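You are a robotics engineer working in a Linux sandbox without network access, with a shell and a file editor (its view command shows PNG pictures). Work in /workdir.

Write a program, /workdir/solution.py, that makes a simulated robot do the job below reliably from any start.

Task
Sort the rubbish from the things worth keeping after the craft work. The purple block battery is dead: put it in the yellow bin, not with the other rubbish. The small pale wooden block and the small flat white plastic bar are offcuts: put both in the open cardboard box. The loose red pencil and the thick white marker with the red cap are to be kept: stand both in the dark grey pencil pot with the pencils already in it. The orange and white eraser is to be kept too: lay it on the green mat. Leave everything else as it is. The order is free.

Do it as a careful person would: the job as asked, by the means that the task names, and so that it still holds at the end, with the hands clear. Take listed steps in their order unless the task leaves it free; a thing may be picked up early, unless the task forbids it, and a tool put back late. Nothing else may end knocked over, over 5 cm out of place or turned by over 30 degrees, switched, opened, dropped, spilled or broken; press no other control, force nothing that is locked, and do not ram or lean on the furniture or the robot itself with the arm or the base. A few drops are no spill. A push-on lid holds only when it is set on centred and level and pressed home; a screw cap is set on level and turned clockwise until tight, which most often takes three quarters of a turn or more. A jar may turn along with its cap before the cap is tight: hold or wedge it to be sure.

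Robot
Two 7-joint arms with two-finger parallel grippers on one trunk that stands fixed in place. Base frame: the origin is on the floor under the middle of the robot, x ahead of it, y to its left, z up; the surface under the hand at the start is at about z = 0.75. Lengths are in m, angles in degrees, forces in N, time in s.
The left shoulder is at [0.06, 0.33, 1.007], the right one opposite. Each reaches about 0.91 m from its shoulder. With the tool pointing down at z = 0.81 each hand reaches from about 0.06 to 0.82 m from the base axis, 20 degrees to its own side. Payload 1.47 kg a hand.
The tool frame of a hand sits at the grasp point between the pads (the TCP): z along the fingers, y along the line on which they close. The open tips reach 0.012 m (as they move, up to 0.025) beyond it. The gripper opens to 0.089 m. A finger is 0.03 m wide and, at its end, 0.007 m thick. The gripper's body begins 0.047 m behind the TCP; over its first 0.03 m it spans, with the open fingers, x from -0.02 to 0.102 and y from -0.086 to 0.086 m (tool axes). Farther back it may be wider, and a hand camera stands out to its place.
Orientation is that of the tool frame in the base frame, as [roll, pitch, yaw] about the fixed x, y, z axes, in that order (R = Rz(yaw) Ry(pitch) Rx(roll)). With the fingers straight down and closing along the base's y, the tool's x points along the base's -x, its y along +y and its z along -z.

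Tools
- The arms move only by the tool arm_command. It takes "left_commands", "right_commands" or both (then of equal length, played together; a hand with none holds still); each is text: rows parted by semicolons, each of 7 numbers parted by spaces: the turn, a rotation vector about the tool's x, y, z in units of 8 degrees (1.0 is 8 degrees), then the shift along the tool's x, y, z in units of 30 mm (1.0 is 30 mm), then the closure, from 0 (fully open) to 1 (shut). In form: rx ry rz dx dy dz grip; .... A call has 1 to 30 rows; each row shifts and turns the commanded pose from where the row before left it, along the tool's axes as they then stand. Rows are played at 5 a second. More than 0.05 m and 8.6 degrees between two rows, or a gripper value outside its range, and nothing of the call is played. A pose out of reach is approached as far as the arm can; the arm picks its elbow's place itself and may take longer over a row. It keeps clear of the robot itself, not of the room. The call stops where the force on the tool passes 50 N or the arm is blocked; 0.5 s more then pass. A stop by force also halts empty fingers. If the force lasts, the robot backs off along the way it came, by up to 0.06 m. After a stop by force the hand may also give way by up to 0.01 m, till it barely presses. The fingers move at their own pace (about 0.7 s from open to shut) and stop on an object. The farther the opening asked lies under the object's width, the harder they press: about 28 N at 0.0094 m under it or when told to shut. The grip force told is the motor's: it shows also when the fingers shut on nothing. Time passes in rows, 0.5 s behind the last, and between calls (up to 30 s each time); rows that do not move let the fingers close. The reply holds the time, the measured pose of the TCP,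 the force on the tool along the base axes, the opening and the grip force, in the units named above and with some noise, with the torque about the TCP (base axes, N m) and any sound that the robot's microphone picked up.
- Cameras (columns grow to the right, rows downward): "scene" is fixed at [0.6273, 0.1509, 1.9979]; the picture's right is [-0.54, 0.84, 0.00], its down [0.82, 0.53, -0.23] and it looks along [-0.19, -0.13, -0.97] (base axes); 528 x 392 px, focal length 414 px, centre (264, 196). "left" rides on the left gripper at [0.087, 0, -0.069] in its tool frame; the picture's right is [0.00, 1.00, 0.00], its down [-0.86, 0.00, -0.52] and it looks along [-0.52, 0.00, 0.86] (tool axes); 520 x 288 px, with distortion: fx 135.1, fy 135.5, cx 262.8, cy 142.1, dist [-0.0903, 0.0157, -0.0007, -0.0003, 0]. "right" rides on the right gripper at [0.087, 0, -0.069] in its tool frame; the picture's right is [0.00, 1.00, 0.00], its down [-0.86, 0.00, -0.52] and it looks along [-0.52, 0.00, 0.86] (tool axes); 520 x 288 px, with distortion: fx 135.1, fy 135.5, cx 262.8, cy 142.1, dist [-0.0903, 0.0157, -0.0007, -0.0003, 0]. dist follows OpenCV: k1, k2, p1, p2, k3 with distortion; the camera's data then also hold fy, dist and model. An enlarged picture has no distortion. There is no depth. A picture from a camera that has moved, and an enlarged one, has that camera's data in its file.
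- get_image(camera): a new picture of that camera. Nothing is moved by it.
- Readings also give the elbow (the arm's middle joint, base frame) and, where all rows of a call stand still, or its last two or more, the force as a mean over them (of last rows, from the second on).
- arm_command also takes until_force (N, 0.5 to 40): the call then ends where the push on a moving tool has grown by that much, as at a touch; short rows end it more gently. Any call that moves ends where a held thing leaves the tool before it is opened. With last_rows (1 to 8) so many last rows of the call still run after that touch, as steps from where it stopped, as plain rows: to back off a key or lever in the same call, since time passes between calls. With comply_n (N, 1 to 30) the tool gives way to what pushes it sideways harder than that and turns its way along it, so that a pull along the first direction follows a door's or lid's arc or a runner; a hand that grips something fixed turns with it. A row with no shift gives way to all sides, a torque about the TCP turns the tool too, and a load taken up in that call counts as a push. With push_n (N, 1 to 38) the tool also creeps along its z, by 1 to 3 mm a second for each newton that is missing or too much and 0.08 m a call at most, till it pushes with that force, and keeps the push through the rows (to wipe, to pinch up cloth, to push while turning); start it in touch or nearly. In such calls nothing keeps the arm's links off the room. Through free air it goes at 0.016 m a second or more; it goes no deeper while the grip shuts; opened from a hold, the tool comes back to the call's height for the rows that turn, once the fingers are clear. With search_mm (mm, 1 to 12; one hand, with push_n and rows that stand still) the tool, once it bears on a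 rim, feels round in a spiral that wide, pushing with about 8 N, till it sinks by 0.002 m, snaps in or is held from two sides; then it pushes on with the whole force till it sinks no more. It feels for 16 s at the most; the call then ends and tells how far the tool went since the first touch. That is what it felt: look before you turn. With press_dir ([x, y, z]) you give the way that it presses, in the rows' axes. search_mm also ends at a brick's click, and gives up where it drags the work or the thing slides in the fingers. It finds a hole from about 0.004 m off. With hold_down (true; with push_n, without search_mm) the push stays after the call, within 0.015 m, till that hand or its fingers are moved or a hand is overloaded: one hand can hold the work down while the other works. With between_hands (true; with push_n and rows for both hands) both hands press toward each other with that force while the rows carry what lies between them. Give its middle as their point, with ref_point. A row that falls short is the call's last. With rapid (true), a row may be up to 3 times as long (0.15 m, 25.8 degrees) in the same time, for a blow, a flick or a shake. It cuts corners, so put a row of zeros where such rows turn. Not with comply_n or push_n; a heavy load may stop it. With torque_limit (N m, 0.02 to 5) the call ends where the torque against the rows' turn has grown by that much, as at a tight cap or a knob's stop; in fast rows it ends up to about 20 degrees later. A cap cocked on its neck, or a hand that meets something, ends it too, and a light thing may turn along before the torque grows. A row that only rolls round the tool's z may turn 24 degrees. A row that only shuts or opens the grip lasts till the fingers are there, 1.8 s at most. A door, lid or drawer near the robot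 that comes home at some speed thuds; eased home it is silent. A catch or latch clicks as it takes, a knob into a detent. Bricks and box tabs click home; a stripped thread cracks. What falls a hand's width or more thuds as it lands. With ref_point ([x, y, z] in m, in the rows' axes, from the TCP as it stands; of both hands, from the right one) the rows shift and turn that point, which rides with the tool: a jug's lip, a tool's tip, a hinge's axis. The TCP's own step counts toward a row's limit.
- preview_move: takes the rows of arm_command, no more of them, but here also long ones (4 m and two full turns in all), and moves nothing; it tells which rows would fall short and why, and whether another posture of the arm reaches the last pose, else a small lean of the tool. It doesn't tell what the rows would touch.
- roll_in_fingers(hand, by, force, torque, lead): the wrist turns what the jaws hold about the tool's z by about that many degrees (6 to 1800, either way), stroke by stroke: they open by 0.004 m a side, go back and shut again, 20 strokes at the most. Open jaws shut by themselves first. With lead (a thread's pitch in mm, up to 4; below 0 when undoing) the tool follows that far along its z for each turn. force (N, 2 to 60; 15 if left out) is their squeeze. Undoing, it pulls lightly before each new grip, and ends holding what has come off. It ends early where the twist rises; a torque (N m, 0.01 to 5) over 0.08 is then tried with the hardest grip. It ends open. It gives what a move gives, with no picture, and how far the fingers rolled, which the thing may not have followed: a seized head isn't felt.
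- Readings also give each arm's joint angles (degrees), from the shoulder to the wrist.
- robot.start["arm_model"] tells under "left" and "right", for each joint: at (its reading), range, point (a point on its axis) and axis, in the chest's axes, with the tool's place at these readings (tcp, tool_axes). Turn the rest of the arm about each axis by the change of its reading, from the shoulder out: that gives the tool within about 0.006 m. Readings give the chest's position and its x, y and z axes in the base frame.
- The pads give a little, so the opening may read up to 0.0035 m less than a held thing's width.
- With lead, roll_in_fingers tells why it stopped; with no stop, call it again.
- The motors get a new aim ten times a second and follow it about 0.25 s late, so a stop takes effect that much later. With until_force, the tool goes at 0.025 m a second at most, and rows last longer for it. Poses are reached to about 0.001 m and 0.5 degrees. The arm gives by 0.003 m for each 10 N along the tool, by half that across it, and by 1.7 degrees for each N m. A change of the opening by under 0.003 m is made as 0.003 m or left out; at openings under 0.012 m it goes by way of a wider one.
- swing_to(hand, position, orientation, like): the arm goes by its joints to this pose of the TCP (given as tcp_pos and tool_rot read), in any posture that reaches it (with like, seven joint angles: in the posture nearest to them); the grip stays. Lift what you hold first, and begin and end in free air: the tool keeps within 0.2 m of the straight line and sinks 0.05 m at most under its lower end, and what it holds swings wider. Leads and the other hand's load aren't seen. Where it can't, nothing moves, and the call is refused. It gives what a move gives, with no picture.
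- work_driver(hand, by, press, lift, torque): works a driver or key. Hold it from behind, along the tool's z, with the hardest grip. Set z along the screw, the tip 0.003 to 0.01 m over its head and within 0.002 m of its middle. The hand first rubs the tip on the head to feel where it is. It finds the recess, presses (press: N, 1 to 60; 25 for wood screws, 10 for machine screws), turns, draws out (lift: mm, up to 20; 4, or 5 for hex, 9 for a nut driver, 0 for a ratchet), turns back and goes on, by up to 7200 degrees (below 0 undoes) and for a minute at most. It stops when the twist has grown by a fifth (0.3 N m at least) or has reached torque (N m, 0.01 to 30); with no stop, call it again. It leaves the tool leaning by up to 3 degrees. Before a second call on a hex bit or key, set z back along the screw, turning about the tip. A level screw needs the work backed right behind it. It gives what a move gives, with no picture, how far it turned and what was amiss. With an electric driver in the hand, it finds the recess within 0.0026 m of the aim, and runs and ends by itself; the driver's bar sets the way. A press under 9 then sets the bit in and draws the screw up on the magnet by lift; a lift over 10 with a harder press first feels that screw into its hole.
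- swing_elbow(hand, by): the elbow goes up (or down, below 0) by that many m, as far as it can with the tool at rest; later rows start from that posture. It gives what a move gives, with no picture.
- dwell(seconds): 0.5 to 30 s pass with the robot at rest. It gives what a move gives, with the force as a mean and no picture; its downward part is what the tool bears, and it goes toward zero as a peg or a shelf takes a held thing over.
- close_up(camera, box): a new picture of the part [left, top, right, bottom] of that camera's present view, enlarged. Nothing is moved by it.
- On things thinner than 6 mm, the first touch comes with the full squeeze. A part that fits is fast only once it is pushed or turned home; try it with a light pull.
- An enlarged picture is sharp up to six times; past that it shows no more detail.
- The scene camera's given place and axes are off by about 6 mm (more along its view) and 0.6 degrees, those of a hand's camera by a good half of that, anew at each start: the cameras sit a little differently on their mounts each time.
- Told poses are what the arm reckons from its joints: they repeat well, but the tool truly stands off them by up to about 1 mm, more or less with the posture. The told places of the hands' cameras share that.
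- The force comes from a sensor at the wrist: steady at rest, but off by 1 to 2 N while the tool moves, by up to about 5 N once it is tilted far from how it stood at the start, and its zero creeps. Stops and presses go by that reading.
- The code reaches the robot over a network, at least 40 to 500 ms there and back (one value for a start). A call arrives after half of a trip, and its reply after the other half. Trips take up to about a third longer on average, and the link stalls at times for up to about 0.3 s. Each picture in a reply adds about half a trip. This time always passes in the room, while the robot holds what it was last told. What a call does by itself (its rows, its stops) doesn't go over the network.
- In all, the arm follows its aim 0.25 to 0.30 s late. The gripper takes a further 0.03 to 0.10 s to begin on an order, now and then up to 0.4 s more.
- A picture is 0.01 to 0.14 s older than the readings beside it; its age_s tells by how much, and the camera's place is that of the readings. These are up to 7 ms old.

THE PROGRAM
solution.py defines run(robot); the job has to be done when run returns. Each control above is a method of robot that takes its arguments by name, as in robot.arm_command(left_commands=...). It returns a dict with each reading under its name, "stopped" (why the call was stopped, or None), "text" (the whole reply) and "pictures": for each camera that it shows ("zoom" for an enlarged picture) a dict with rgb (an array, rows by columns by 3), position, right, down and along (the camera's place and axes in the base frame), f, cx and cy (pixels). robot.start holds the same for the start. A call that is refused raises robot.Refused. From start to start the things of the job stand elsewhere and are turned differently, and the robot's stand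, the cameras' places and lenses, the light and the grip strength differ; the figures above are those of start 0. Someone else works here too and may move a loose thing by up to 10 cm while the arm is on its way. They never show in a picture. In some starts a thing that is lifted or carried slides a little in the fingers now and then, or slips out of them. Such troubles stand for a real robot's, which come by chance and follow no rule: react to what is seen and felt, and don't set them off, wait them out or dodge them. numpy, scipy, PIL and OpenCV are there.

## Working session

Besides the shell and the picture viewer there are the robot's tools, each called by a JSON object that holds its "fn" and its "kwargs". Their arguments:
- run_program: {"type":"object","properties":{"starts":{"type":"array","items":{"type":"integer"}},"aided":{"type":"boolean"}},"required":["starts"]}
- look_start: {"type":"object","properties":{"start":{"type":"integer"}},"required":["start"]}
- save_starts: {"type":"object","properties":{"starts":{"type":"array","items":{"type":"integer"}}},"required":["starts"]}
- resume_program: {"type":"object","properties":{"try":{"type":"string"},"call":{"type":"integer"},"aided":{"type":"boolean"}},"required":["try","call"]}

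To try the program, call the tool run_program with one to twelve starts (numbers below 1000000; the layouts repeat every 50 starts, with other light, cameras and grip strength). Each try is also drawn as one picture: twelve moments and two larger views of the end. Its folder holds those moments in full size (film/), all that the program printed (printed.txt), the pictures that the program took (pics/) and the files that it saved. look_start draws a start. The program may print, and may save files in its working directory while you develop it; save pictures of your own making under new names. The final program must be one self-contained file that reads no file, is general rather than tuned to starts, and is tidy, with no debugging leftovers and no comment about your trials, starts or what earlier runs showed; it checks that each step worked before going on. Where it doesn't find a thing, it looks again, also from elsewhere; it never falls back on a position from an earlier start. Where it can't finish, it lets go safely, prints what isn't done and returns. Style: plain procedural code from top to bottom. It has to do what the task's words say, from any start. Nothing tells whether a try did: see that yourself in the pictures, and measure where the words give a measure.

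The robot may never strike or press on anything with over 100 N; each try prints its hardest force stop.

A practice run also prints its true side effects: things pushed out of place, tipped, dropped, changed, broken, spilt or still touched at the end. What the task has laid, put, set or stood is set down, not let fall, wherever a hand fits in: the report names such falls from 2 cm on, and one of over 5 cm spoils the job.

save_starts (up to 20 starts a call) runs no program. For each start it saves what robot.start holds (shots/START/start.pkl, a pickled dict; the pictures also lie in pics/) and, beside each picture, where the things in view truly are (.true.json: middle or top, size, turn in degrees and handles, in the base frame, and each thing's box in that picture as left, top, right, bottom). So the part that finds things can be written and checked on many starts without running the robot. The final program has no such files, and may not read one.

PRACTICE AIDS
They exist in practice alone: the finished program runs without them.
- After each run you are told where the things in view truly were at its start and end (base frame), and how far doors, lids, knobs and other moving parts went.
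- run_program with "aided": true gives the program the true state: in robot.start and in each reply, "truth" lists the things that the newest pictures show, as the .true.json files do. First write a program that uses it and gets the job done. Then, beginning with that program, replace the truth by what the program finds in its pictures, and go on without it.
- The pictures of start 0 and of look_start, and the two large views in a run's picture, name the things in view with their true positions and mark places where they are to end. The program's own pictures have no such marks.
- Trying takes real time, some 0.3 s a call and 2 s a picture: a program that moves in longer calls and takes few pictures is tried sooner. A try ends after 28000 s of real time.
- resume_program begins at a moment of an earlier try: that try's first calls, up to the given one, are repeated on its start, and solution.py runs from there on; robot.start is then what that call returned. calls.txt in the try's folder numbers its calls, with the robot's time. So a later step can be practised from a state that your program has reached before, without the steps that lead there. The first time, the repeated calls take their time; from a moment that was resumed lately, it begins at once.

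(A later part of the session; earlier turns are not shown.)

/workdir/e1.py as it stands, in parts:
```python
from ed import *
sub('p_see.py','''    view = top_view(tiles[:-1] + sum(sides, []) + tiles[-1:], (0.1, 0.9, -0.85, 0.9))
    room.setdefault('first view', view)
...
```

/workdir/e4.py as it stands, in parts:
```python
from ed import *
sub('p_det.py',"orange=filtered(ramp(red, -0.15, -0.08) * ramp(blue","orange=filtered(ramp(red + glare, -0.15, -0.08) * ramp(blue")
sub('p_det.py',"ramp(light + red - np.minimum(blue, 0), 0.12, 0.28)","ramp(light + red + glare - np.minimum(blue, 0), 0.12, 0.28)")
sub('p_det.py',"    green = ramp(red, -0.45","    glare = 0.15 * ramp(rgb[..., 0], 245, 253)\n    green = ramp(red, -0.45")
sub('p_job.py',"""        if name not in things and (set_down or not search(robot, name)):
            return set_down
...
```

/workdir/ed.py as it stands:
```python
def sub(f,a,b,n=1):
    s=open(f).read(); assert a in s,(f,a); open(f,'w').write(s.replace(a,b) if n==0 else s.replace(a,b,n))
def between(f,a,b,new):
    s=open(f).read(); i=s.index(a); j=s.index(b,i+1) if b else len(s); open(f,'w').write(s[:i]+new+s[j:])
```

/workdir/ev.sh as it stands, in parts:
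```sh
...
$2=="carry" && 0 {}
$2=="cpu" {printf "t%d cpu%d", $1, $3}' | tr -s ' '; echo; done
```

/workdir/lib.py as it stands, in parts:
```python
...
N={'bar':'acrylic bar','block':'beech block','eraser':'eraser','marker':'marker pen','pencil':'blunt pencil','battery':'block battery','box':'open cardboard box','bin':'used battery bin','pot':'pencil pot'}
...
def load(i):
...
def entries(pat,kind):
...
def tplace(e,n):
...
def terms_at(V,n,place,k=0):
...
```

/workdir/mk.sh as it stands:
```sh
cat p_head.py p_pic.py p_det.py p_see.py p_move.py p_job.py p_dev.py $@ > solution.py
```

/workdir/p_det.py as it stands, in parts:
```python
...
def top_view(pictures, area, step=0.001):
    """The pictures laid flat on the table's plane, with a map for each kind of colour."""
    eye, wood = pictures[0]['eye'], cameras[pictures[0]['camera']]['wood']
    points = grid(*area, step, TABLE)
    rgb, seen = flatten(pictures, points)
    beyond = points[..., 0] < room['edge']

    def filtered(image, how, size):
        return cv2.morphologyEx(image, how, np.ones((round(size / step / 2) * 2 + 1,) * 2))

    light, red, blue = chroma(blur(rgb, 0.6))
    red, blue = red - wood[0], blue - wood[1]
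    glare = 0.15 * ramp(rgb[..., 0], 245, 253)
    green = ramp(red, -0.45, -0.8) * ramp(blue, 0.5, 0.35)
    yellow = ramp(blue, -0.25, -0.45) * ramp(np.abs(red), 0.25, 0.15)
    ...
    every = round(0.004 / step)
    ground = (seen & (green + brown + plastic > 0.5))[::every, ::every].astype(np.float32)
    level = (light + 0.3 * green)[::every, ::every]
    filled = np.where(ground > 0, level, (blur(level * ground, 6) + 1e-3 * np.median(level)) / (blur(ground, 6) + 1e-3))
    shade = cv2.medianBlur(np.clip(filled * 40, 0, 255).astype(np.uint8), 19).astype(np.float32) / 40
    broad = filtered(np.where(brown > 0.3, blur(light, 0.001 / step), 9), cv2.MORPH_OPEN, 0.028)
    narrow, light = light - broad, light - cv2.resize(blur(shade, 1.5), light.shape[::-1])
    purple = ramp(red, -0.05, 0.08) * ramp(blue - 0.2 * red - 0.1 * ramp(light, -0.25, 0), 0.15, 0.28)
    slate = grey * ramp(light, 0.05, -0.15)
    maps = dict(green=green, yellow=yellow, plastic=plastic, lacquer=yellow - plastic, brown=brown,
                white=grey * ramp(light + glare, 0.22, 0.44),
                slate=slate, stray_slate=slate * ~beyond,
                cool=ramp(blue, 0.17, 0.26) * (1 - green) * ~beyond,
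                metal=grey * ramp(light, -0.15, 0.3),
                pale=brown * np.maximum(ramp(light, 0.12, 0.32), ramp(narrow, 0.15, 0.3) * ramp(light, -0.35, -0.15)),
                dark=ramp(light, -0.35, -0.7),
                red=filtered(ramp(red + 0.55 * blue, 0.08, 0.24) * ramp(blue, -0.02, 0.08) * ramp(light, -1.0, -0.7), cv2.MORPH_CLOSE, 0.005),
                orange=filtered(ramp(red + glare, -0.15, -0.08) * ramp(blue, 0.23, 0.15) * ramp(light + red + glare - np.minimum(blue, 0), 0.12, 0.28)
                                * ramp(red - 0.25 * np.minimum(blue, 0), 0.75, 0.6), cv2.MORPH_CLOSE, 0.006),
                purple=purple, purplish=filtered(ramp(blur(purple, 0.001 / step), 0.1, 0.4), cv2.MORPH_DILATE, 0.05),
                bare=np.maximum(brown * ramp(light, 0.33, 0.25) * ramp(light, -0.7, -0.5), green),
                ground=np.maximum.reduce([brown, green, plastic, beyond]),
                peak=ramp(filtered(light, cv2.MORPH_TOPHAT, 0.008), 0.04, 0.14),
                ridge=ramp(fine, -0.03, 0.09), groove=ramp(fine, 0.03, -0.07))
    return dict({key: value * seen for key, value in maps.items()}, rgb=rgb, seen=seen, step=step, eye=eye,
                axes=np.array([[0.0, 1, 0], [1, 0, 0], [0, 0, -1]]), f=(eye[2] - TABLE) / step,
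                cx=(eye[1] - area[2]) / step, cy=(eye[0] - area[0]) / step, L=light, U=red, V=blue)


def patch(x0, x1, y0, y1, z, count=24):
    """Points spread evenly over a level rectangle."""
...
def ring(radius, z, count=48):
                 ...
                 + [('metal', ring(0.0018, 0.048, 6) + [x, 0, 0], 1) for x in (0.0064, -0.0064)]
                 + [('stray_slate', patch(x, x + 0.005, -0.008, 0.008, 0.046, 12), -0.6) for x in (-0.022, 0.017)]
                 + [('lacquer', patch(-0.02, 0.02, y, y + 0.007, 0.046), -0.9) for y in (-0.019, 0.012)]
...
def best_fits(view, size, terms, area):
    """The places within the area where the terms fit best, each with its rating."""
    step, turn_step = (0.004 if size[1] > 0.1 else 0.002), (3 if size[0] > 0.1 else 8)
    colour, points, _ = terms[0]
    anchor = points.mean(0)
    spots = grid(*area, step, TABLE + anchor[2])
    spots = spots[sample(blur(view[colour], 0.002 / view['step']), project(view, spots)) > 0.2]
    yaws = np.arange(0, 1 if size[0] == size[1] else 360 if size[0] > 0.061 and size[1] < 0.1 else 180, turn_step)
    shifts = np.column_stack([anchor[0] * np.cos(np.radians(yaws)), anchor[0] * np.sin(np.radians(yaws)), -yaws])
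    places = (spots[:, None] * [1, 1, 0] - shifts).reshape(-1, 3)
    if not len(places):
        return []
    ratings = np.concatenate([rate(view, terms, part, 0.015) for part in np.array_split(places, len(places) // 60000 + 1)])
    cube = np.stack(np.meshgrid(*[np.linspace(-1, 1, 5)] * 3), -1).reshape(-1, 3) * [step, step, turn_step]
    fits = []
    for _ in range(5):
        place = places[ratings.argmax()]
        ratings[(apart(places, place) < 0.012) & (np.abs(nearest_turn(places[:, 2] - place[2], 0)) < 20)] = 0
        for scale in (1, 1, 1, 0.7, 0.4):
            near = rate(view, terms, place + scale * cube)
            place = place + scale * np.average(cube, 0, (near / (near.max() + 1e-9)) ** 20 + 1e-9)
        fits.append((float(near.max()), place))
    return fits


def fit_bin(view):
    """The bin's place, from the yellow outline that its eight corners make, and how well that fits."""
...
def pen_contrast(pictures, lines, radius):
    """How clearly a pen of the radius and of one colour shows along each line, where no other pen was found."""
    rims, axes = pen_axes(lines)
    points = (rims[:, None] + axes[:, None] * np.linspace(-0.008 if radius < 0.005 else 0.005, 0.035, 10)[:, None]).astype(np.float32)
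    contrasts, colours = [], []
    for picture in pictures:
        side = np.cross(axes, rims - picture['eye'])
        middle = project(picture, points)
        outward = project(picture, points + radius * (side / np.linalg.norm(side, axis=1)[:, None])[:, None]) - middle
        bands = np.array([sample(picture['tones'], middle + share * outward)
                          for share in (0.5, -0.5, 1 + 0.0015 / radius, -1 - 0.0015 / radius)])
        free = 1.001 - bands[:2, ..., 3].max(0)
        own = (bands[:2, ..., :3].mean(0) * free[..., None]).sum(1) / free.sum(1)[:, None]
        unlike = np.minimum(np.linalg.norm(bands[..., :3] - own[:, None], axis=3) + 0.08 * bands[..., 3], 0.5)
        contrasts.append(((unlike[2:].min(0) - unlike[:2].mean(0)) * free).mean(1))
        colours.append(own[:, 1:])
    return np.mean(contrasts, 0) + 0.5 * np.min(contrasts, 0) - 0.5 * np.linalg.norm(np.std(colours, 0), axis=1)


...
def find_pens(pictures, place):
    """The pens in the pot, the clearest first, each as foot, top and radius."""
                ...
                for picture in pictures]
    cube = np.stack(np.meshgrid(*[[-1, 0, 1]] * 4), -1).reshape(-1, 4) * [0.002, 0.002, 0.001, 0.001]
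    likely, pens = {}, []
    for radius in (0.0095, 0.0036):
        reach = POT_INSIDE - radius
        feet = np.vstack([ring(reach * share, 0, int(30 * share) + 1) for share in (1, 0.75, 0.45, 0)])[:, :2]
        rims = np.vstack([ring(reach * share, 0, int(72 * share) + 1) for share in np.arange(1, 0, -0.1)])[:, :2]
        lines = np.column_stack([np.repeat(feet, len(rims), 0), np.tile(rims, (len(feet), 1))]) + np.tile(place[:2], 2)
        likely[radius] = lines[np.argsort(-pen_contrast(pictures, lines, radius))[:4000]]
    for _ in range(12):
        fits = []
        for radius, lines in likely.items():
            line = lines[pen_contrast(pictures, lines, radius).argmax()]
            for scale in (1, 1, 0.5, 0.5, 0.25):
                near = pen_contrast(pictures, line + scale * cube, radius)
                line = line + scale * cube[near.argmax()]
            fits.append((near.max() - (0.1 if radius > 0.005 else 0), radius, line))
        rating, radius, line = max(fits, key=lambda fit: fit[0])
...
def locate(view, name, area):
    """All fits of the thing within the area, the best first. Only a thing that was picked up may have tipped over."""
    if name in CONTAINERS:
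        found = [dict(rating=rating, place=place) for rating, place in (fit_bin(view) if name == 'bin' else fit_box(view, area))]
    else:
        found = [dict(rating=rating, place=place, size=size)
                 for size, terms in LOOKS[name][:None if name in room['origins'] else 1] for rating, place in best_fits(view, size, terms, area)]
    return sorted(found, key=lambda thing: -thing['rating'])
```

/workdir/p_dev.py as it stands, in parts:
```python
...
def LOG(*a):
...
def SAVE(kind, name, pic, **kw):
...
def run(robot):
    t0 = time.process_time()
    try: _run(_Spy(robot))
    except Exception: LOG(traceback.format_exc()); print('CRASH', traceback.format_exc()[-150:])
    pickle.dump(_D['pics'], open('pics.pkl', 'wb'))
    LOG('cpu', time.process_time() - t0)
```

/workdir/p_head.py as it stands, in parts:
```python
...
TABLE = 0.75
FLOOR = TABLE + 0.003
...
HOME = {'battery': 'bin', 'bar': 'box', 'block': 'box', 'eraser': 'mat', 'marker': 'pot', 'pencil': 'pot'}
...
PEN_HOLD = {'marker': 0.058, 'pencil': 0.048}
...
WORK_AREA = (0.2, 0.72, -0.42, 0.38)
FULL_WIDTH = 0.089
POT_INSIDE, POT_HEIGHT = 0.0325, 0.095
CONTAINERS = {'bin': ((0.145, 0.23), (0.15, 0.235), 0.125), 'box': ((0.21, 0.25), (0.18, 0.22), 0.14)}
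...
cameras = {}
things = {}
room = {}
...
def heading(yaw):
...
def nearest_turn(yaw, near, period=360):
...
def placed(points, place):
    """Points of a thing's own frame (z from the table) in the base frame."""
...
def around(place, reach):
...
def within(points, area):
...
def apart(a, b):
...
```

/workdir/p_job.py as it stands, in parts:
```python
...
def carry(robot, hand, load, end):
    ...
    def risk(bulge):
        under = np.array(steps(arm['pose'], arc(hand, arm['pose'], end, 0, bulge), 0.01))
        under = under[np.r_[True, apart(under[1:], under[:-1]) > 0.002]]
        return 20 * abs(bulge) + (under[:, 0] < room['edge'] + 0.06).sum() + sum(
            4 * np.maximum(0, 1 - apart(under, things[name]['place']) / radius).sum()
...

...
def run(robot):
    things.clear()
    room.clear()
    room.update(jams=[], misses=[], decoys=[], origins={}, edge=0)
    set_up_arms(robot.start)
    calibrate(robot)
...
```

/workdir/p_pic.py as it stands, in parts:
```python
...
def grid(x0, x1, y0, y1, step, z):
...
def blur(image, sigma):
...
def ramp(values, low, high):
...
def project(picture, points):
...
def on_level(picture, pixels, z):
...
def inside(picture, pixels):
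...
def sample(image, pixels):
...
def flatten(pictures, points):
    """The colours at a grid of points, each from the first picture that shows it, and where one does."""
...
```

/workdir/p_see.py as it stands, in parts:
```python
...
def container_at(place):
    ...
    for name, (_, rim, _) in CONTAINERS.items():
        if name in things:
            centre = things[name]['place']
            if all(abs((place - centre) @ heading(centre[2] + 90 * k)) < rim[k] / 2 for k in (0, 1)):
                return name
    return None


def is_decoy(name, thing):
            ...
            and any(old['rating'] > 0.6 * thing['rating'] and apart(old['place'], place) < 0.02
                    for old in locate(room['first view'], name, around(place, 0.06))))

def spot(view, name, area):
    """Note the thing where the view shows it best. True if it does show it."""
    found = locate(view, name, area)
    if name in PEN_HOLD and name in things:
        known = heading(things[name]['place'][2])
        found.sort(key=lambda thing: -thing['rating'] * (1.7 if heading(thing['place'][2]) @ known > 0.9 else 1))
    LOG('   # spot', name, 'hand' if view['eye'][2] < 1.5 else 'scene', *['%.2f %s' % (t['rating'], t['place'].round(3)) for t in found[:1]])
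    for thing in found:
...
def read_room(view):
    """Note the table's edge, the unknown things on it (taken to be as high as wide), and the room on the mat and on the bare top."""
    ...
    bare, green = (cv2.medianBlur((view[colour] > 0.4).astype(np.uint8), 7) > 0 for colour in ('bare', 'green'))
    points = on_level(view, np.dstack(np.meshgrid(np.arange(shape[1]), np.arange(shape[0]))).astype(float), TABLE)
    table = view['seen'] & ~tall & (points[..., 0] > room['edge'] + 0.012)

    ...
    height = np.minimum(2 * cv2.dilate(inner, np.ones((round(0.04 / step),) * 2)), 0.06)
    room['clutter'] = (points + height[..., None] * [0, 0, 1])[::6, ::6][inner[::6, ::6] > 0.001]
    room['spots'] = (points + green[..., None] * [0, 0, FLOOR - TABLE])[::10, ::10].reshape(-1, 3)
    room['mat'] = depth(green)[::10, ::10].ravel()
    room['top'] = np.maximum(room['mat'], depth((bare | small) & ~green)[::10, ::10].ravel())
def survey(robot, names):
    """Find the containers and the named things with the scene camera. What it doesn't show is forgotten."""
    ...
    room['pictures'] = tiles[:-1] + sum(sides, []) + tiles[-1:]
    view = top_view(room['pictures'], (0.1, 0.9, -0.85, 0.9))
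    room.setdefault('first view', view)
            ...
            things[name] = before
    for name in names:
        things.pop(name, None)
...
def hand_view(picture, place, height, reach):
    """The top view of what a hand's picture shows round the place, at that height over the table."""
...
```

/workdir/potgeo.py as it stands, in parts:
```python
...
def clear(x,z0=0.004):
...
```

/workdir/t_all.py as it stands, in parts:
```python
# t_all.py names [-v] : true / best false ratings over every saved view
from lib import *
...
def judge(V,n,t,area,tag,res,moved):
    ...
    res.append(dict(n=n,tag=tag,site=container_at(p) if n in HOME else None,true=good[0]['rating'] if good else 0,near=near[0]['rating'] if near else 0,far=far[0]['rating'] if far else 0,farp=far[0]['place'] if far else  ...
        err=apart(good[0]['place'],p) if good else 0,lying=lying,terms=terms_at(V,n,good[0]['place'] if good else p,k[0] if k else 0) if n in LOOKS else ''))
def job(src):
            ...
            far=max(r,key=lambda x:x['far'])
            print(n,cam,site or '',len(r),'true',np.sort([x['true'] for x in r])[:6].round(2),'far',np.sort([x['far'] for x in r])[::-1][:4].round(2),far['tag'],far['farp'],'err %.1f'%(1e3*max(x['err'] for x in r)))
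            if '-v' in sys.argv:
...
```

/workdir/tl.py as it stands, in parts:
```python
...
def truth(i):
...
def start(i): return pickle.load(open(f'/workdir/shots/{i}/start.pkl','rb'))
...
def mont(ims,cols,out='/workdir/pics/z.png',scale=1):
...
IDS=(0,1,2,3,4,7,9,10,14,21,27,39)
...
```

View /workdir/pics/z.png

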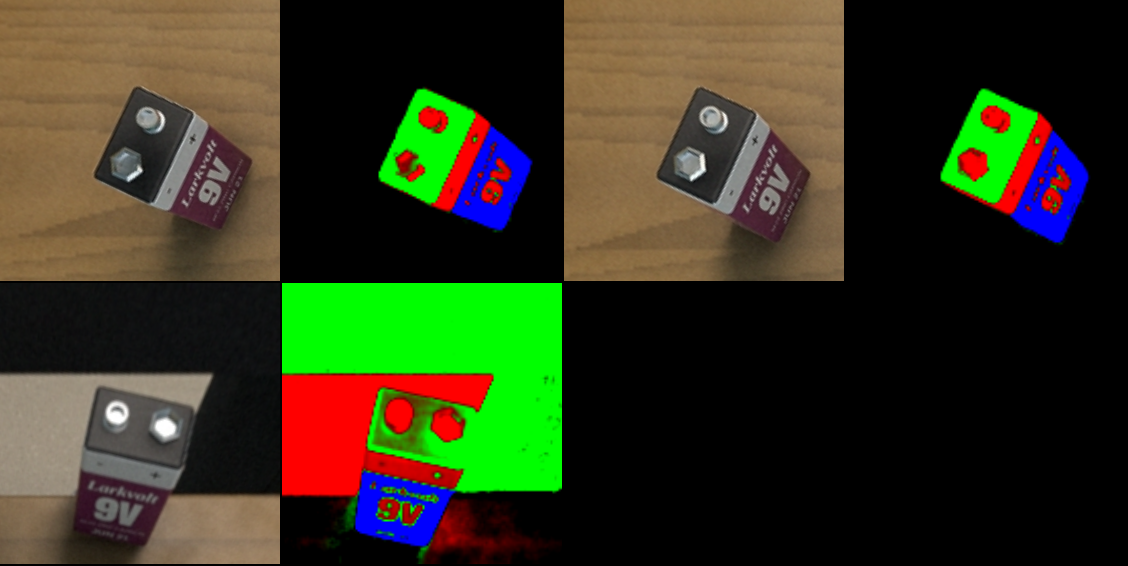

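```bash
cd /workdir && python - <<'E'
from ed import *
sub('t_all.py',"print(n,cam,site or '',len(r),","print(n,cam,site or '',len(r),'ratio',np.sort([x['near']/(x['true']+1e-3) for x in r])[::-1][:4].round(2),")
sub('t_all.py',"err=apart(good[0]['place'],p) if good else 0,","err=apart(good[0]['place'],p) if good else 0,ye=abs(nearest_turn(good[0]['place'][2]-p[2],0,per)) if good and not lying else 0,")
sub('t_all.py',"'err %.1f'%(1e3*max(x['err'] for x in r)))","'err %.1f'%(1e3*max(x['err'] for x in r)),'yaw',np.sort([x['ye'] for x in r])[::-1][:3].round(0))")
E
python t_all.py battery -v
```

```text
battery S  46 ratio [0.68 0.68 0.68 0.58] true [0.64 0.65 0.65 0.67 0.77 0.79] far [0.34 0.32 0.29 0.28] S 020/21@74 [ 0.766  0.44  36.375] err 3.7 yaw [4. 3. 3.]
     S 018/20@58 0.64 near 0.00  sla0.98 met1.00 met1.00 str1.00 str1.00 lac1.00 lac1.00 gro1.00 pur0.65
     S 020/21@74 0.65 near 0.00  sla1.00 met1.00 met1.00 str1.00 str1.00 lac1.00 lac1.00 gro1.00 pur0.65
battery H  49 ratio [1.1  1.03 0.88 0.79] true [0.21 0.43 0.5  0.51 0.51 0.56] far [0.25 0.   0.   0.  ] H 017/22@1381 [ 0.283 -0.012 35.711] err 2.4 yaw [8. 8. 6.]
     H 018/25@124 0.21 near 0.11  sla0.22 met1.00 met1.00 str1.00 str1.00 lac1.00 lac0.99 gro0.97 pur1.00
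     H 019/4@135 0.43 near 0.26  sla0.96 met0.68 met0.60 str1.00 str1.00 lac1.00 lac1.00 gro1.00 pur1.00
     H 017/22@127 0.86 near 0.75  sla1.00 met0.88 met0.97 str1.00 str1.00 lac1.00 lac1.00 gro1.00 pur1.00
     H 021/33@150 0.67 near 0.74  sla0.66 met1.00 met1.00 str1.00 str1.00 lac1.00 lac1.00 gro1.00 pur1.00
     H 021/39@128 0.56 near 0.58  sla0.94 met0.94 met0.65 str1.00 str1.00 lac1.00 lac1.00 gro1.00 pur1.00
battery H bin 31 ratio [0.28 0.23 0.18 0.16] true [0.11 0.15 0.21 0.22 0.23 0.24] far [0 0 0 0] H 014/6@129 None err 2.9 yaw [5. 4. 4.]
     H 014/6@1047 0.11 near 0.02  sla0.41 met0.96 met0.69 str1.00 str1.00 lac0.79 lac0.95 gro0.81 pur0.65
     H 021/33@254 0.15 near 0.04  sla0.51 met1.00 met1.00 str1.00 str1.00 lac0.61 lac0.96 gro0.69 pur0.65
```

```bash
cd /workdir && cat > t_bat.py <<'E'
from lib import *
import os
if not os.path.exists('bat.pkl') or 'new' in sys.argv:
    L=[]
    for i in IDS:
        D=load(i); T=truth(i); t=T[N['battery']]
        for pic in D.get(N['battery'],[]): L.append(('d%d'%i,pic,np.r_[t['centre'][:2],t['yaw']],dict(cameras),T['pencil pot']['centre'][0]-0.27,False))
    for kind in ('look','search'):
      for e in entries('*',kind):
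        t=e['T'].get(N['battery'])
        if e['name']=='battery' and t and 0.772<t['centre'][2]<0.78 and 'pencil pot' in e['T']:
            p=tplace(e,'battery'); pic=e['pic'][0]
            if inside(pic,project(pic,placed(ring(0.03,0.049,8),p))).all() and apart(pic['eye'],p)<0.16:
                L.append((e['run']+'@%d'%e['t'],pic,p,dict(cameras),e['T']['pencil pot']['centre'][0]-0.27,t['centre'][2]>0.776))
    pickle.dump(L,open('bat.pkl','wb'))
R=[]
for tag,pic,p,cams,edge,inbin in pickle.load(open('bat.pkl','rb')):
    cameras.update(cams); room['edge']=edge
    if inbin: pic=dict(pic,eye=pic['eye']-[0,0,0.003])
    V=hand_view(pic,p,0.049,0.058); f=locate(V,'battery',around(p,0.03))
    ok=lambda g: apart(g['place'],p)<0.004 and abs(nearest_turn(g['place'][2]-p[2],0,180))<15
    g=([x for x in f if ok(x)]+[dict(rating=0,place=p)])[0]; b=max([0]+[x['rating'] for x in f if not ok(x)])
    pts=grid(*around(p,0.033),0.0004,TABLE+0.048)
    R.append(dict(tag=tag,true=g['rating'],ratio=b/(g['rating']+1e-3),inbin=inbin,terms=terms_at(V,'battery',g['place']),ye=abs(nearest_turn(g['place'][2]-p[2],0,180)),e=apart(g['place'],p),im=sample(pic['rgb'],project(pic,pts))))
ims=[]
for b in (False,True):
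    r=[x for x in R if x['inbin']==b]
    print('bin' if b else 'table',len(r),'true',np.sort([x['true'] for x in r])[:8].round(2),'ratio',np.sort([x['ratio'] for x in r])[::-1][:6].round(2),'yaw',np.sort([x['ye'] for x in r])[::-1][:4].round(0),'err',np.sort([x['e']*1e3 for x in r])[::-1][:3].round(1))
    w=sorted(r,key=lambda x:x['true']); ims+=[x['im'] for x in w[:16 if not b else 8]]
    for x in w[:3]+sorted(r,key=lambda x:-x['ratio'])[:2*(not b)]: print('   ',x['tag'],'%.2f %.2f'%(x['true'],x['ratio']),x['terms'])
mont(ims,8)
E
python t_bat.py
```

```text
table 73 true [0.22 0.27 0.43 0.48 0.5  0.51 0.51 0.56] ratio [1.15 1.11 1.03 1.03 1.   0.95] yaw [10.  8.  8.  8.] err [3.1 2.3 1.8]
    018/25@124 0.22 1.03 sla0.22 met0.99 met1.00 str1.00 str0.99 lac0.99 lac1.00 gro0.99 pur1.00
    018/25@139 0.27 0.95 sla0.28 met1.00 met0.99 str1.00 str1.00 lac0.99 lac0.99 gro0.98 pur1.00
    019/4@135 0.43 0.59 sla0.97 met0.65 met0.67 str1.00 str1.00 lac1.00 lac1.00 gro1.00 pur1.00
    021/39@158 0.48 1.15 sla0.93 met0.91 met0.53 str1.00 str1.00 lac1.00 lac1.00 gro1.00 pur1.00
    021/33@150 0.67 1.11 sla0.66 met1.00 met1.00 str1.00 str1.00 lac1.00 lac1.00 gro1.00 pur1.00
bin 28 true [0.11 0.12 0.15 0.21 0.22 0.22 0.24 0.25] ratio [0.4  0.39 0.07 0.01 0.   0.  ] yaw [5. 5. 4. 3.] err [1.6 1.4 1.2]
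    014/6@1047 0.11 0.00 sla0.41 met0.96 met0.69 str1.00 str1.00 lac0.79 lac0.95 gro0.81 pur0.65
    014/6@1135 0.12 0.00 sla0.39 met0.98 met0.93 str1.00 str1.00 lac0.74 lac0.94 gro0.73 pur0.65
    021/33@254 0.15 0.39 sla0.51 met1.00 met1.00 str1.00 str1.00 lac0.62 lac0.96 gro0.68 pur0.65
```

View /workdir/pics/z.png

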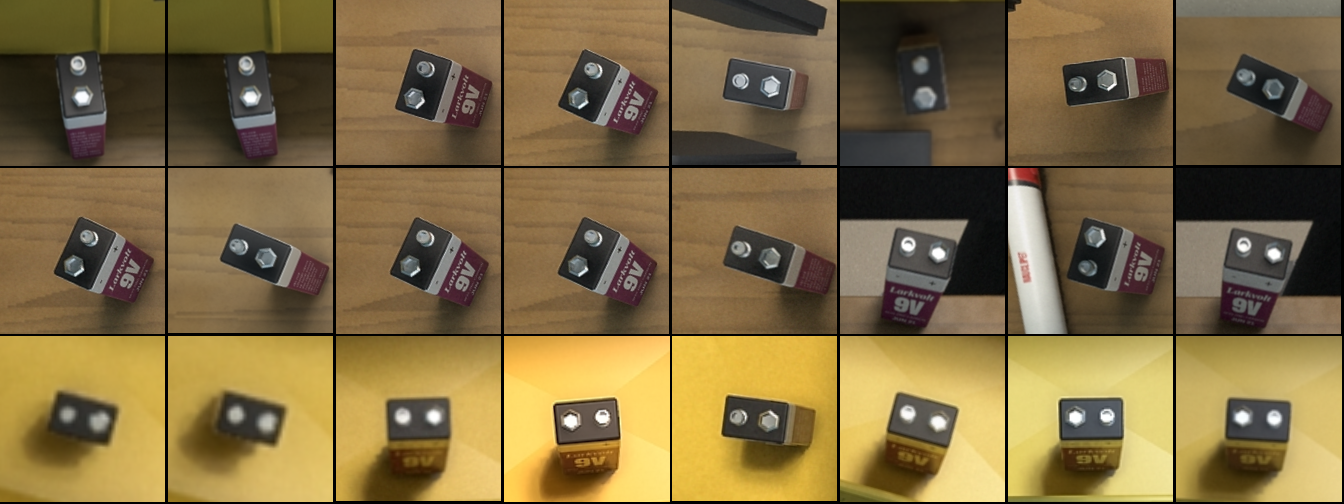

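```bash
cd /workdir && cp p_det.py bak/p_det_a.py && python - <<'E'
from ed import *
sub('p_det.py',"    slate = grey * ramp(light, 0.05, -0.15)\n","    slate, stud = grey * ramp(light, 0.05, -0.15), blur(light, 0.0013 / step) - blur(light, 0.005 / step)\n")
sub('p_det.py',"slate=slate, stray_slate","slate=np.maximum(slate, grey * ramp(stud, 0, -0.1)), stray_slate")
sub('p_det.py',"metal=grey * ramp(light, -0.15, 0.3),","metal=grey * ramp(stud, -0.02, 0.16),")
sub('p_det.py',"""                 + [('stray_slate',""","""                 + [('slate', patch(x - 0.0008, x + 0.0008, -0.007, 0.007, 0.046, 8), 0.6) for x in (-0.0115, 0, 0.0115)]
                 + [('stray_slate',""")
E
python t_bat.py; python t_all.py battery -v | head -4
```

```text
table 73 true [0.22 0.24 0.48 0.5  0.71 0.73 0.76 0.8 ] ratio [0.9  0.86 0.58 0.58 0.54 0.52] yaw [6. 6. 5. 4.] err [2.6 1.8 1.6]
    018/25@124 0.22 0.26 sla0.47 met1.00 met1.00 sla0.79 sla0.75 sla0.79 str1.00 str1.00 lac1.00 lac1.00 gro0.96 pur1.00
    018/25@139 0.24 0.28 sla0.54 met0.98 met0.99 sla0.78 sla0.80 sla0.77 str1.00 str1.00 lac0.99 lac0.99 gro0.96 pur1.00
    018/25@130 0.48 0.06 sla0.97 met1.00 met1.00 sla1.00 sla1.00 sla0.92 str1.00 str0.93 lac1.00 lac1.00 gro0.89 pur0.65
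    016/22@1567 0.71 0.90 sla0.93 met1.00 met1.00 sla1.00 sla0.98 sla0.84 str1.00 str1.00 lac1.00 lac1.00 gro0.89 pur1.00
    021/33@150 0.89 0.86 sla0.93 met1.00 met1.00 sla1.00 sla0.95 sla1.00 str1.00 str1.00 lac1.00 lac1.00 gro1.00 pur1.00
bin 28 true [0.05 0.06 0.1  0.19 0.2  0.21 0.21 0.21] ratio [0.17 0.15 0.08 0.01 0.   0.  ] yaw [4. 3. 2. 2.] err [1.5 1.5 1.4]
    014/6@1135 0.05 0.00 sla0.48 met0.92 met0.99 sla0.83 sla0.97 sla0.40 str1.00 str1.00 lac0.75 lac0.94 gro0.74 pur0.65
    014/6@1047 0.06 0.00 sla0.50 met0.98 met0.98 sla0.78 sla0.97 sla0.40 str1.00 str1.00 lac0.81 lac0.95 gro0.81 pur0.65
    021/33@254 0.10 0.00 sla0.74 met1.00 met1.00 sla0.67 sla0.98 sla0.74 str1.00 str1.00 lac0.64 lac0.96 gro0.69 pur0.65
battery S  46 ratio [0. 0. 0. 0.] true [0. 0. 0. 0. 0. 0.] far [0.93 0.93 0.65 0.65] S 016/22@64 [ 0.261 -0.01  16.302] err 3.6 yaw [5. 3. 2.]
     S d39 0.00 near 0.00  sla0.78 met0.95 met0.96 sla0.84 sla0.96 sla0.84 str1.00 str1.00 lac1.00 lac1.00 gro0.92 pur1.00
     S 014/6@59 0.00 near 0.00  sla0.82 met1.00 met1.00 sla0.73 sla0.97 sla0.96 str1.00 str1.00 lac1.00 lac1.00 gro1.00 pur1.00
battery H  49 ratio [0.87 0.58 0.52 0.49] true [0.22 0.48 0.5  0.59 0.69 0.73] far [0.1 0.  0.  0. ] H 017/22@1381 [  0.283  -0.033 158.883] err 2.4 yaw [4. 3. 3.]
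```

```bash
cd /workdir && cp bak/p_det_a.py p_det.py && python - <<'E'
from ed import *
sub('p_det.py',"    slate = grey * ramp(light, 0.05, -0.15)\n","    slate, stud = grey * ramp(light, 0.05, -0.15), blur(light, 0.0013 / step) - blur(light, 0.005 / step)\n")
sub('p_det.py',"slate=slate, stray_slate","slate=np.maximum(slate, 0.7 * grey * ramp(stud, 0, -0.1)), stray_slate")
sub('p_det.py',"metal=grey * ramp(light, -0.15, 0.3),","metal=grey * (0.4 * ramp(light, -0.15, 0.3) + 0.6 * ramp(stud, -0.02, 0.16)),")
sub('p_det.py',"""                 + [('stray_slate',""","""                 + [('slate', patch(x - 0.0008, x + 0.0008, -0.007, 0.007, 0.046, 8), 0.5) for x in (-0.0115, 0, 0.0115)]
                 + [('stray_slate',""")
E
python t_bat.py; python t_all.py battery -v | head -4
```

```text
table 73 true [0.16 0.18 0.47 0.5  0.61 0.63 0.7  0.71] ratio [1.06 0.73 0.68 0.61 0.57 0.54] yaw [8. 7. 5. 4.] err [2.7 2.5 1.8]
    018/25@124 0.16 0.28 sla0.41 met1.00 met0.97 sla0.74 sla0.75 sla0.76 str1.00 str1.00 lac1.00 lac1.00 gro0.98 pur1.00
    018/25@139 0.18 0.30 sla0.46 met0.99 met0.98 sla0.73 sla0.74 sla0.82 str1.00 str1.00 lac1.00 lac0.99 gro0.99 pur1.00
    018/25@130 0.47 0.08 sla0.95 met1.00 met1.00 sla1.00 sla1.00 sla0.92 str1.00 str0.93 lac1.00 lac1.00 gro0.89 pur0.65
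    021/33@150 0.61 1.06 sla0.78 met1.00 met1.00 sla0.91 sla0.84 sla1.00 str1.00 str1.00 lac1.00 lac1.00 gro1.00 pur1.00
    016/22@1567 0.71 0.73 sla0.93 met1.00 met1.00 sla1.00 sla0.98 sla0.84 str1.00 str1.00 lac1.00 lac1.00 gro0.89 pur1.00
bin 28 true [0.05 0.06 0.08 0.16 0.16 0.2  0.2  0.2 ] ratio [0.43 0.4  0.28 0.12 0.01 0.01] yaw [5. 4. 2. 2.] err [1.5 1.4 1.4]
    014/6@1135 0.05 0.43 sla0.46 met0.91 met0.87 sla0.82 sla0.97 sla0.50 str1.00 str1.00 lac0.75 lac0.94 gro0.74 pur0.65
    014/6@1047 0.06 0.00 sla0.51 met0.95 met0.79 sla0.79 sla0.96 sla0.50 str1.00 str1.00 lac0.81 lac0.95 gro0.81 pur0.65
    021/33@254 0.08 0.00 sla0.63 met1.00 met1.00 sla0.81 sla0.91 sla0.63 str1.00 str1.00 lac0.63 lac0.96 gro0.68 pur0.65
battery S  46 ratio [0.57 0.55 0.42 0.38] true [0.58 0.62 0.64 0.65 0.67 0.69] far [0.27 0.26 0.24 0.23] S 017/24@136 [ 0.594  0.382 74.501] err 3.6 yaw [4. 4. 3.]
     S 018/25@67 0.58 near 0.00  sla0.83 met1.00 met1.00 sla0.77 sla0.99 sla0.99 str1.00 str1.00 lac1.00 lac1.00 gro0.93 pur1.00
     S 018/20@58 0.62 near 0.00  sla0.98 met1.00 met1.00 sla0.99 sla1.00 sla0.97 str1.00 str1.00 lac1.00 lac1.00 gro1.00 pur0.65
battery H  49 ratio [1.05 0.62 0.53 0.49] true [0.16 0.47 0.5  0.59 0.61 0.69] far [0.07 0.   0.   0.  ] H 017/22@1381 [  0.283  -0.033 159.407] err 2.7 yaw [8. 4. 3.]
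```

```bash
cd /workdir && python - <<'E'
from ed import *
sub('p_det.py',"0.7 * grey * ramp(stud, 0, -0.1))","0.7 * ramp(stud, 0, -0.1) * (1 - np.maximum(green, purple)))")
sub('p_see.py',"""    if name in PEN_HOLD and name in things:
        known = heading(things[name]['place'][2])
        found.sort(key=lambda thing: -thing['rating'] * (1.7 if heading(thing['place'][2]) @ known > 0.9 else 1))
""","""    if name in things:
        known, period = things[name]['place'][2], 360 if name in PEN_HOLD else 180
        found.sort(key=lambda thing: -thing['rating'] * (1.7 if abs(nearest_turn(thing['place'][2] - known, 0, period)) < 25 else 1))
""")
E
python t_bat.py; python t_all.py battery -v | head -4
```

```text
table 73 true [0.23 0.24 0.47 0.5  0.61 0.63 0.71 0.71] ratio [1.06 0.73 0.68 0.62 0.57 0.54] yaw [8. 7. 5. 4.] err [3.  2.9 1.8]
    018/25@124 0.23 0.42 sla0.49 met1.00 met0.96 sla0.76 sla0.77 sla0.87 str0.99 str1.00 lac1.00 lac1.00 gro0.99 pur1.00
    018/25@139 0.24 0.47 sla0.50 met1.00 met0.96 sla0.75 sla0.78 sla0.89 str1.00 str1.00 lac0.99 lac0.99 gro0.98 pur1.00
    018/25@130 0.47 0.08 sla0.95 met1.00 met1.00 sla1.00 sla1.00 sla0.93 str1.00 str0.93 lac1.00 lac1.00 gro0.90 pur0.65
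    021/33@150 0.61 1.06 sla0.78 met1.00 met1.00 sla0.91 sla0.84 sla1.00 str1.00 str1.00 lac1.00 lac1.00 gro1.00 pur1.00
    016/22@1567 0.71 0.73 sla0.93 met1.00 met1.00 sla1.00 sla0.98 sla0.84 str1.00 str1.00 lac1.00 lac1.00 gro0.89 pur1.00
bin 28 true [0.16 0.18 0.2  0.2  0.2  0.24 0.24 0.25] ratio [0.7  0.39 0.3  0.09 0.08 0.01] yaw [3. 3. 3. 3.] err [1.7 1.4 1.2]
    021/33@254 0.16 0.00 sla0.79 met1.00 met1.00 sla0.93 sla0.92 sla0.85 str1.00 str1.00 lac0.64 lac0.97 gro0.68 pur0.65
    014/6@1135 0.18 0.00 sla0.79 met1.00 met0.97 sla0.85 sla0.98 sla0.85 str1.00 str1.00 lac0.74 lac0.94 gro0.73 pur0.65
    019/2@146 0.20 0.00 sla0.85 met1.00 met1.00 sla0.98 sla0.96 sla0.86 str1.00 str1.00 lac0.67 lac0.97 gro0.66 pur0.65
battery S  46 ratio [0.59 0.57 0.55 0.43] true [0.59 0.62 0.64 0.65 0.75 0.75] far [0.27 0.26 0.26 0.24] S 017/24@136 [ 0.594  0.382 74.501] err 3.6 yaw [4. 4. 3.]
     S 018/25@67 0.59 near 0.35  sla0.83 met1.00 met1.00 sla0.78 sla0.99 sla0.98 str1.00 str1.00 lac1.00 lac1.00 gro0.93 pur1.00
     S 018/20@58 0.62 near 0.00  sla0.98 met1.00 met1.00 sla0.99 sla1.00 sla0.97 str1.00 str1.00 lac1.00 lac1.00 gro1.00 pur0.65
battery H  49 ratio [1.05 0.62 0.53 0.49] true [0.23 0.47 0.5  0.59 0.61 0.69] far [0.19 0.   0.   0.  ] H 017/22@1381 [ 0.34  -0.002 63.407] err 3.0 yaw [8. 6. 4.]
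```

```bash
cd /workdir && python - <<'E'
from ed import *
sub('p_det.py',"""    return dict({key: value * seen for key, value in maps.items()}, rgb=rgb, seen=seen, step=step, eye=eye,
                axes=np.array([[0.0, 1, 0], [1, 0, 0], [0, 0, -1]]), f=(eye[2] - TABLE) / step,
                cx=(eye[1] - area[2]) / step, cy=(eye[0] - area[0]) / step, L=light, U=red, V=blue)
""","""    for values in maps.values():
        values *= seen
    return dict(maps, rgb=rgb, seen=seen, step=step, eye=eye, axes=np.array([[0.0, 1, 0], [1, 0, 0], [0, 0, -1]]),
                f=(eye[2] - TABLE) / step, cx=(eye[1] - area[2]) / step, cy=(eye[0] - area[0]) / step)
""")
sub('p_det.py',"""    points = grid(*area, step, TABLE)
    rgb, seen = flatten(pictures, points)
    beyond = points[..., 0] < room['edge']
""","""    rgb, seen = flatten(pictures, grid(*area, step, TABLE))
    beyond = seen & (np.arange(*area[:2], step) < room['edge'])[:, None]
""")
sub('p_det.py',"len(places) // 60000 + 1","len(places) // 15000 + 1")
sub('p_det.py',"""        likely[radius] = lines[np.argsort(-pen_contrast(pictures, lines, radius))[:4000]]
""","""        contrast = np.concatenate([pen_contrast(pictures, part, radius) for part in np.array_split(lines, 8)])
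        likely[radius] = lines[np.argsort(-contrast)[:4000]]
""")
sub('p_det.py',"""    if name in CONTAINERS:
        found = [dict(rating=rating, place=place) for rating, place in (fit_bin(view)""","""    if name in CONTAINERS:
        found = [dict(rating=rating, place=place) for rating, place in (fit_bin(view)""")
sub('p_see.py',"""                    for old in locate(room['first view'], name, around(place, 0.06))))""",
"""                    for old in locate(top_view(room['first pictures'], around(place, 0.16)), name, around(place, 0.06))))""")
between('p_see.py',"    view = top_view(room['pictures'], (0.1","    for name in names:","""    room.setdefault('first pictures', room['pictures'])
    SAVE('survey', names, room['pictures'])
    for name, (shown, area) in STANDING_AREAS.items():
        before = things.get(name)
        if spot(top_view(room['pictures'], shown), name, area) and before and apart(before['place'], things[name]['place']) < 0.012:
            things[name] = before
    view = top_view(room['pictures'], (0.14, 0.82, -0.62, 0.58))
""")
sub('p_head.py',"FULL_WIDTH =","""# For each container, the part of the table's plane where the scene camera shows it, and the area of its middle.
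STANDING_AREAS = {'box': ((0.08, 0.72, 0, 0.92), (0.25, 0.57, 0.15, 0.7)), 'bin': ((0.08, 0.72, -0.88, 0), None),
                  'pot': ((0.23, 0.84, -0.22, 0.42), (0.35, 0.72, -0.1, 0.3))}
FULL_WIDTH =""")
sub('p_see.py',"""    points = on_level(view, np.dstack(np.meshgrid(np.arange(shape[1]), np.arange(shape[0]))).astype(float), TABLE)
""","""    points = grid(*view['area'], step, TABLE)
""")
sub('p_det.py',"seen=seen, step=step, eye=eye, axes","seen=seen, area=area, step=step, eye=eye,\n                axes")
sub('p_see.py',"""    room['clutter'] = (points + height[..., None] * [0, 0, 1])[::6, ::6][inner[::6, ::6] > 0.001]
    room['spots'] = (points + green[..., None] * [0, 0, FLOOR - TABLE])[::10, ::10].reshape(-1, 3)
""","""    room['clutter'] = (points[::6, ::6] + height[::6, ::6, None] * [0, 0, 1])[inner[::6, ::6] > 0.001]
    room['spots'] = (points[::10, ::10] + green[::10, ::10, None] * [0, 0, FLOOR - TABLE]).reshape(-1, 3)
""")
sub('p_pic.py',"""    for picture in pictures:
        pixels = project(picture, points)
        new = inside(picture, pixels) & ~seen
        rgb[new] = sample(picture['rgb'], pixels)[new]
        seen |= new
""","""    for rows in (np.s_[first:first + 64] for first in range(0, len(points), 64)):
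        for picture in pictures:
            pixels = project(picture, points[rows])
            new = inside(picture, pixels) & ~seen[rows]
            rgb[rows][new] = sample(picture['rgb'], pixels)[new]
            seen[rows] |= new
""")
sub('p_job.py',"    things.clear()\n","    cv2.setNumThreads(1)\n    things.clear()\n")
E
cat > t_m.py <<'E'
from lib import *
import tracemalloc, resource, lib
def peak(tag,f):
    tracemalloc.start(); t=time.process_time(); r=f(); c,p=tracemalloc.get_traced_memory(); tracemalloc.stop(); print(tag,'kept %d peak %d MB  %.1f s'%(c/1e6,p/1e6,time.process_time()-t),'rss',resource.getrusage(0).ru_maxrss//1000); return r
cv2.setNumThreads(1)
print('base',resource.getrusage(0).ru_maxrss/1e3)
E=next(entries('020_start9','survey')); room['edge']=0.3
lib.park=lambda *a:0; lib.scene_tiles=lambda *a:E['pic']; lib.shoot=lambda *a:[]; lib.SAVE=lambda *a,**k:0
peak('survey',lambda:survey(None,list(HOME))); print({k:v['place'] for k,v in things.items()})
V=peak('top',lambda:top_view(E['pic'],(0.14, 0.82, -0.62, 0.58)))
for n,a in [(n,(0.18,0.78,-0.6,0.55)) for n in ('eraser',)]: peak(n,lambda:spot(V,n,a))
peak('room',lambda:read_room(V)); del V
P=next(entries('020_start9','pot'))
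peak('pens',lambda:find_pens(P['pic'],things['pot']['place']))
E
python t_m.py
```

```text
base 95.688
survey kept 0 peak 136 MB  11.2 s rss 253
{'box': array([  0.472,   0.514, 177.   ]), 'bin': array([ 0.442, -0.409, 17.818]), 'pot': array([0.579, 0.099, 5.727]), 'battery': array([ 0.323, -0.144, 79.821]), 'bar': array([ 0.7  ,  0.248, 89.252]), 'block': array([ 0.461, -0.065, 43.396]), 'eraser': array([ 0.564, -0.034, 16.05 ]), 'marker': array([  0.415,  -0.176, 173.224]), 'pencil': array([ 0.448,  0.132, 36.598])}
top kept 79 peak 119 MB  0.5 s rss 253
eraser kept 0 peak 23 MB  0.6 s rss 253
room kept 0 peak 42 MB  0.1 s rss 253
pens kept 0 peak 18 MB  1.4 s rss 253
```

```bash
cd /workdir && python - <<'E'
from ed import *
sub('p_job.py',"(under[:, 0] < room['edge'] + 0.06).sum() + sum(","(~within(under, (room['edge'] + 0.06, 0.74, -1, 1))).sum() + sum(")
sub('p_dev.py',"LOG('cpu', time.process_time() - t0)","import resource; LOG('cpu', time.process_time() - t0, resource.getrusage(0).ru_maxrss // 1000)")
sub('ev.sh','''printf "t%d cpu%d", $1, $3''','''printf "t%d cpu%d mem%d", $1, $3, $4''')
E
rm -rf runs/021_start{28,29,30,31,32,34,35,36,37,38}; sh mk.sh
```

```text
(no output)
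```

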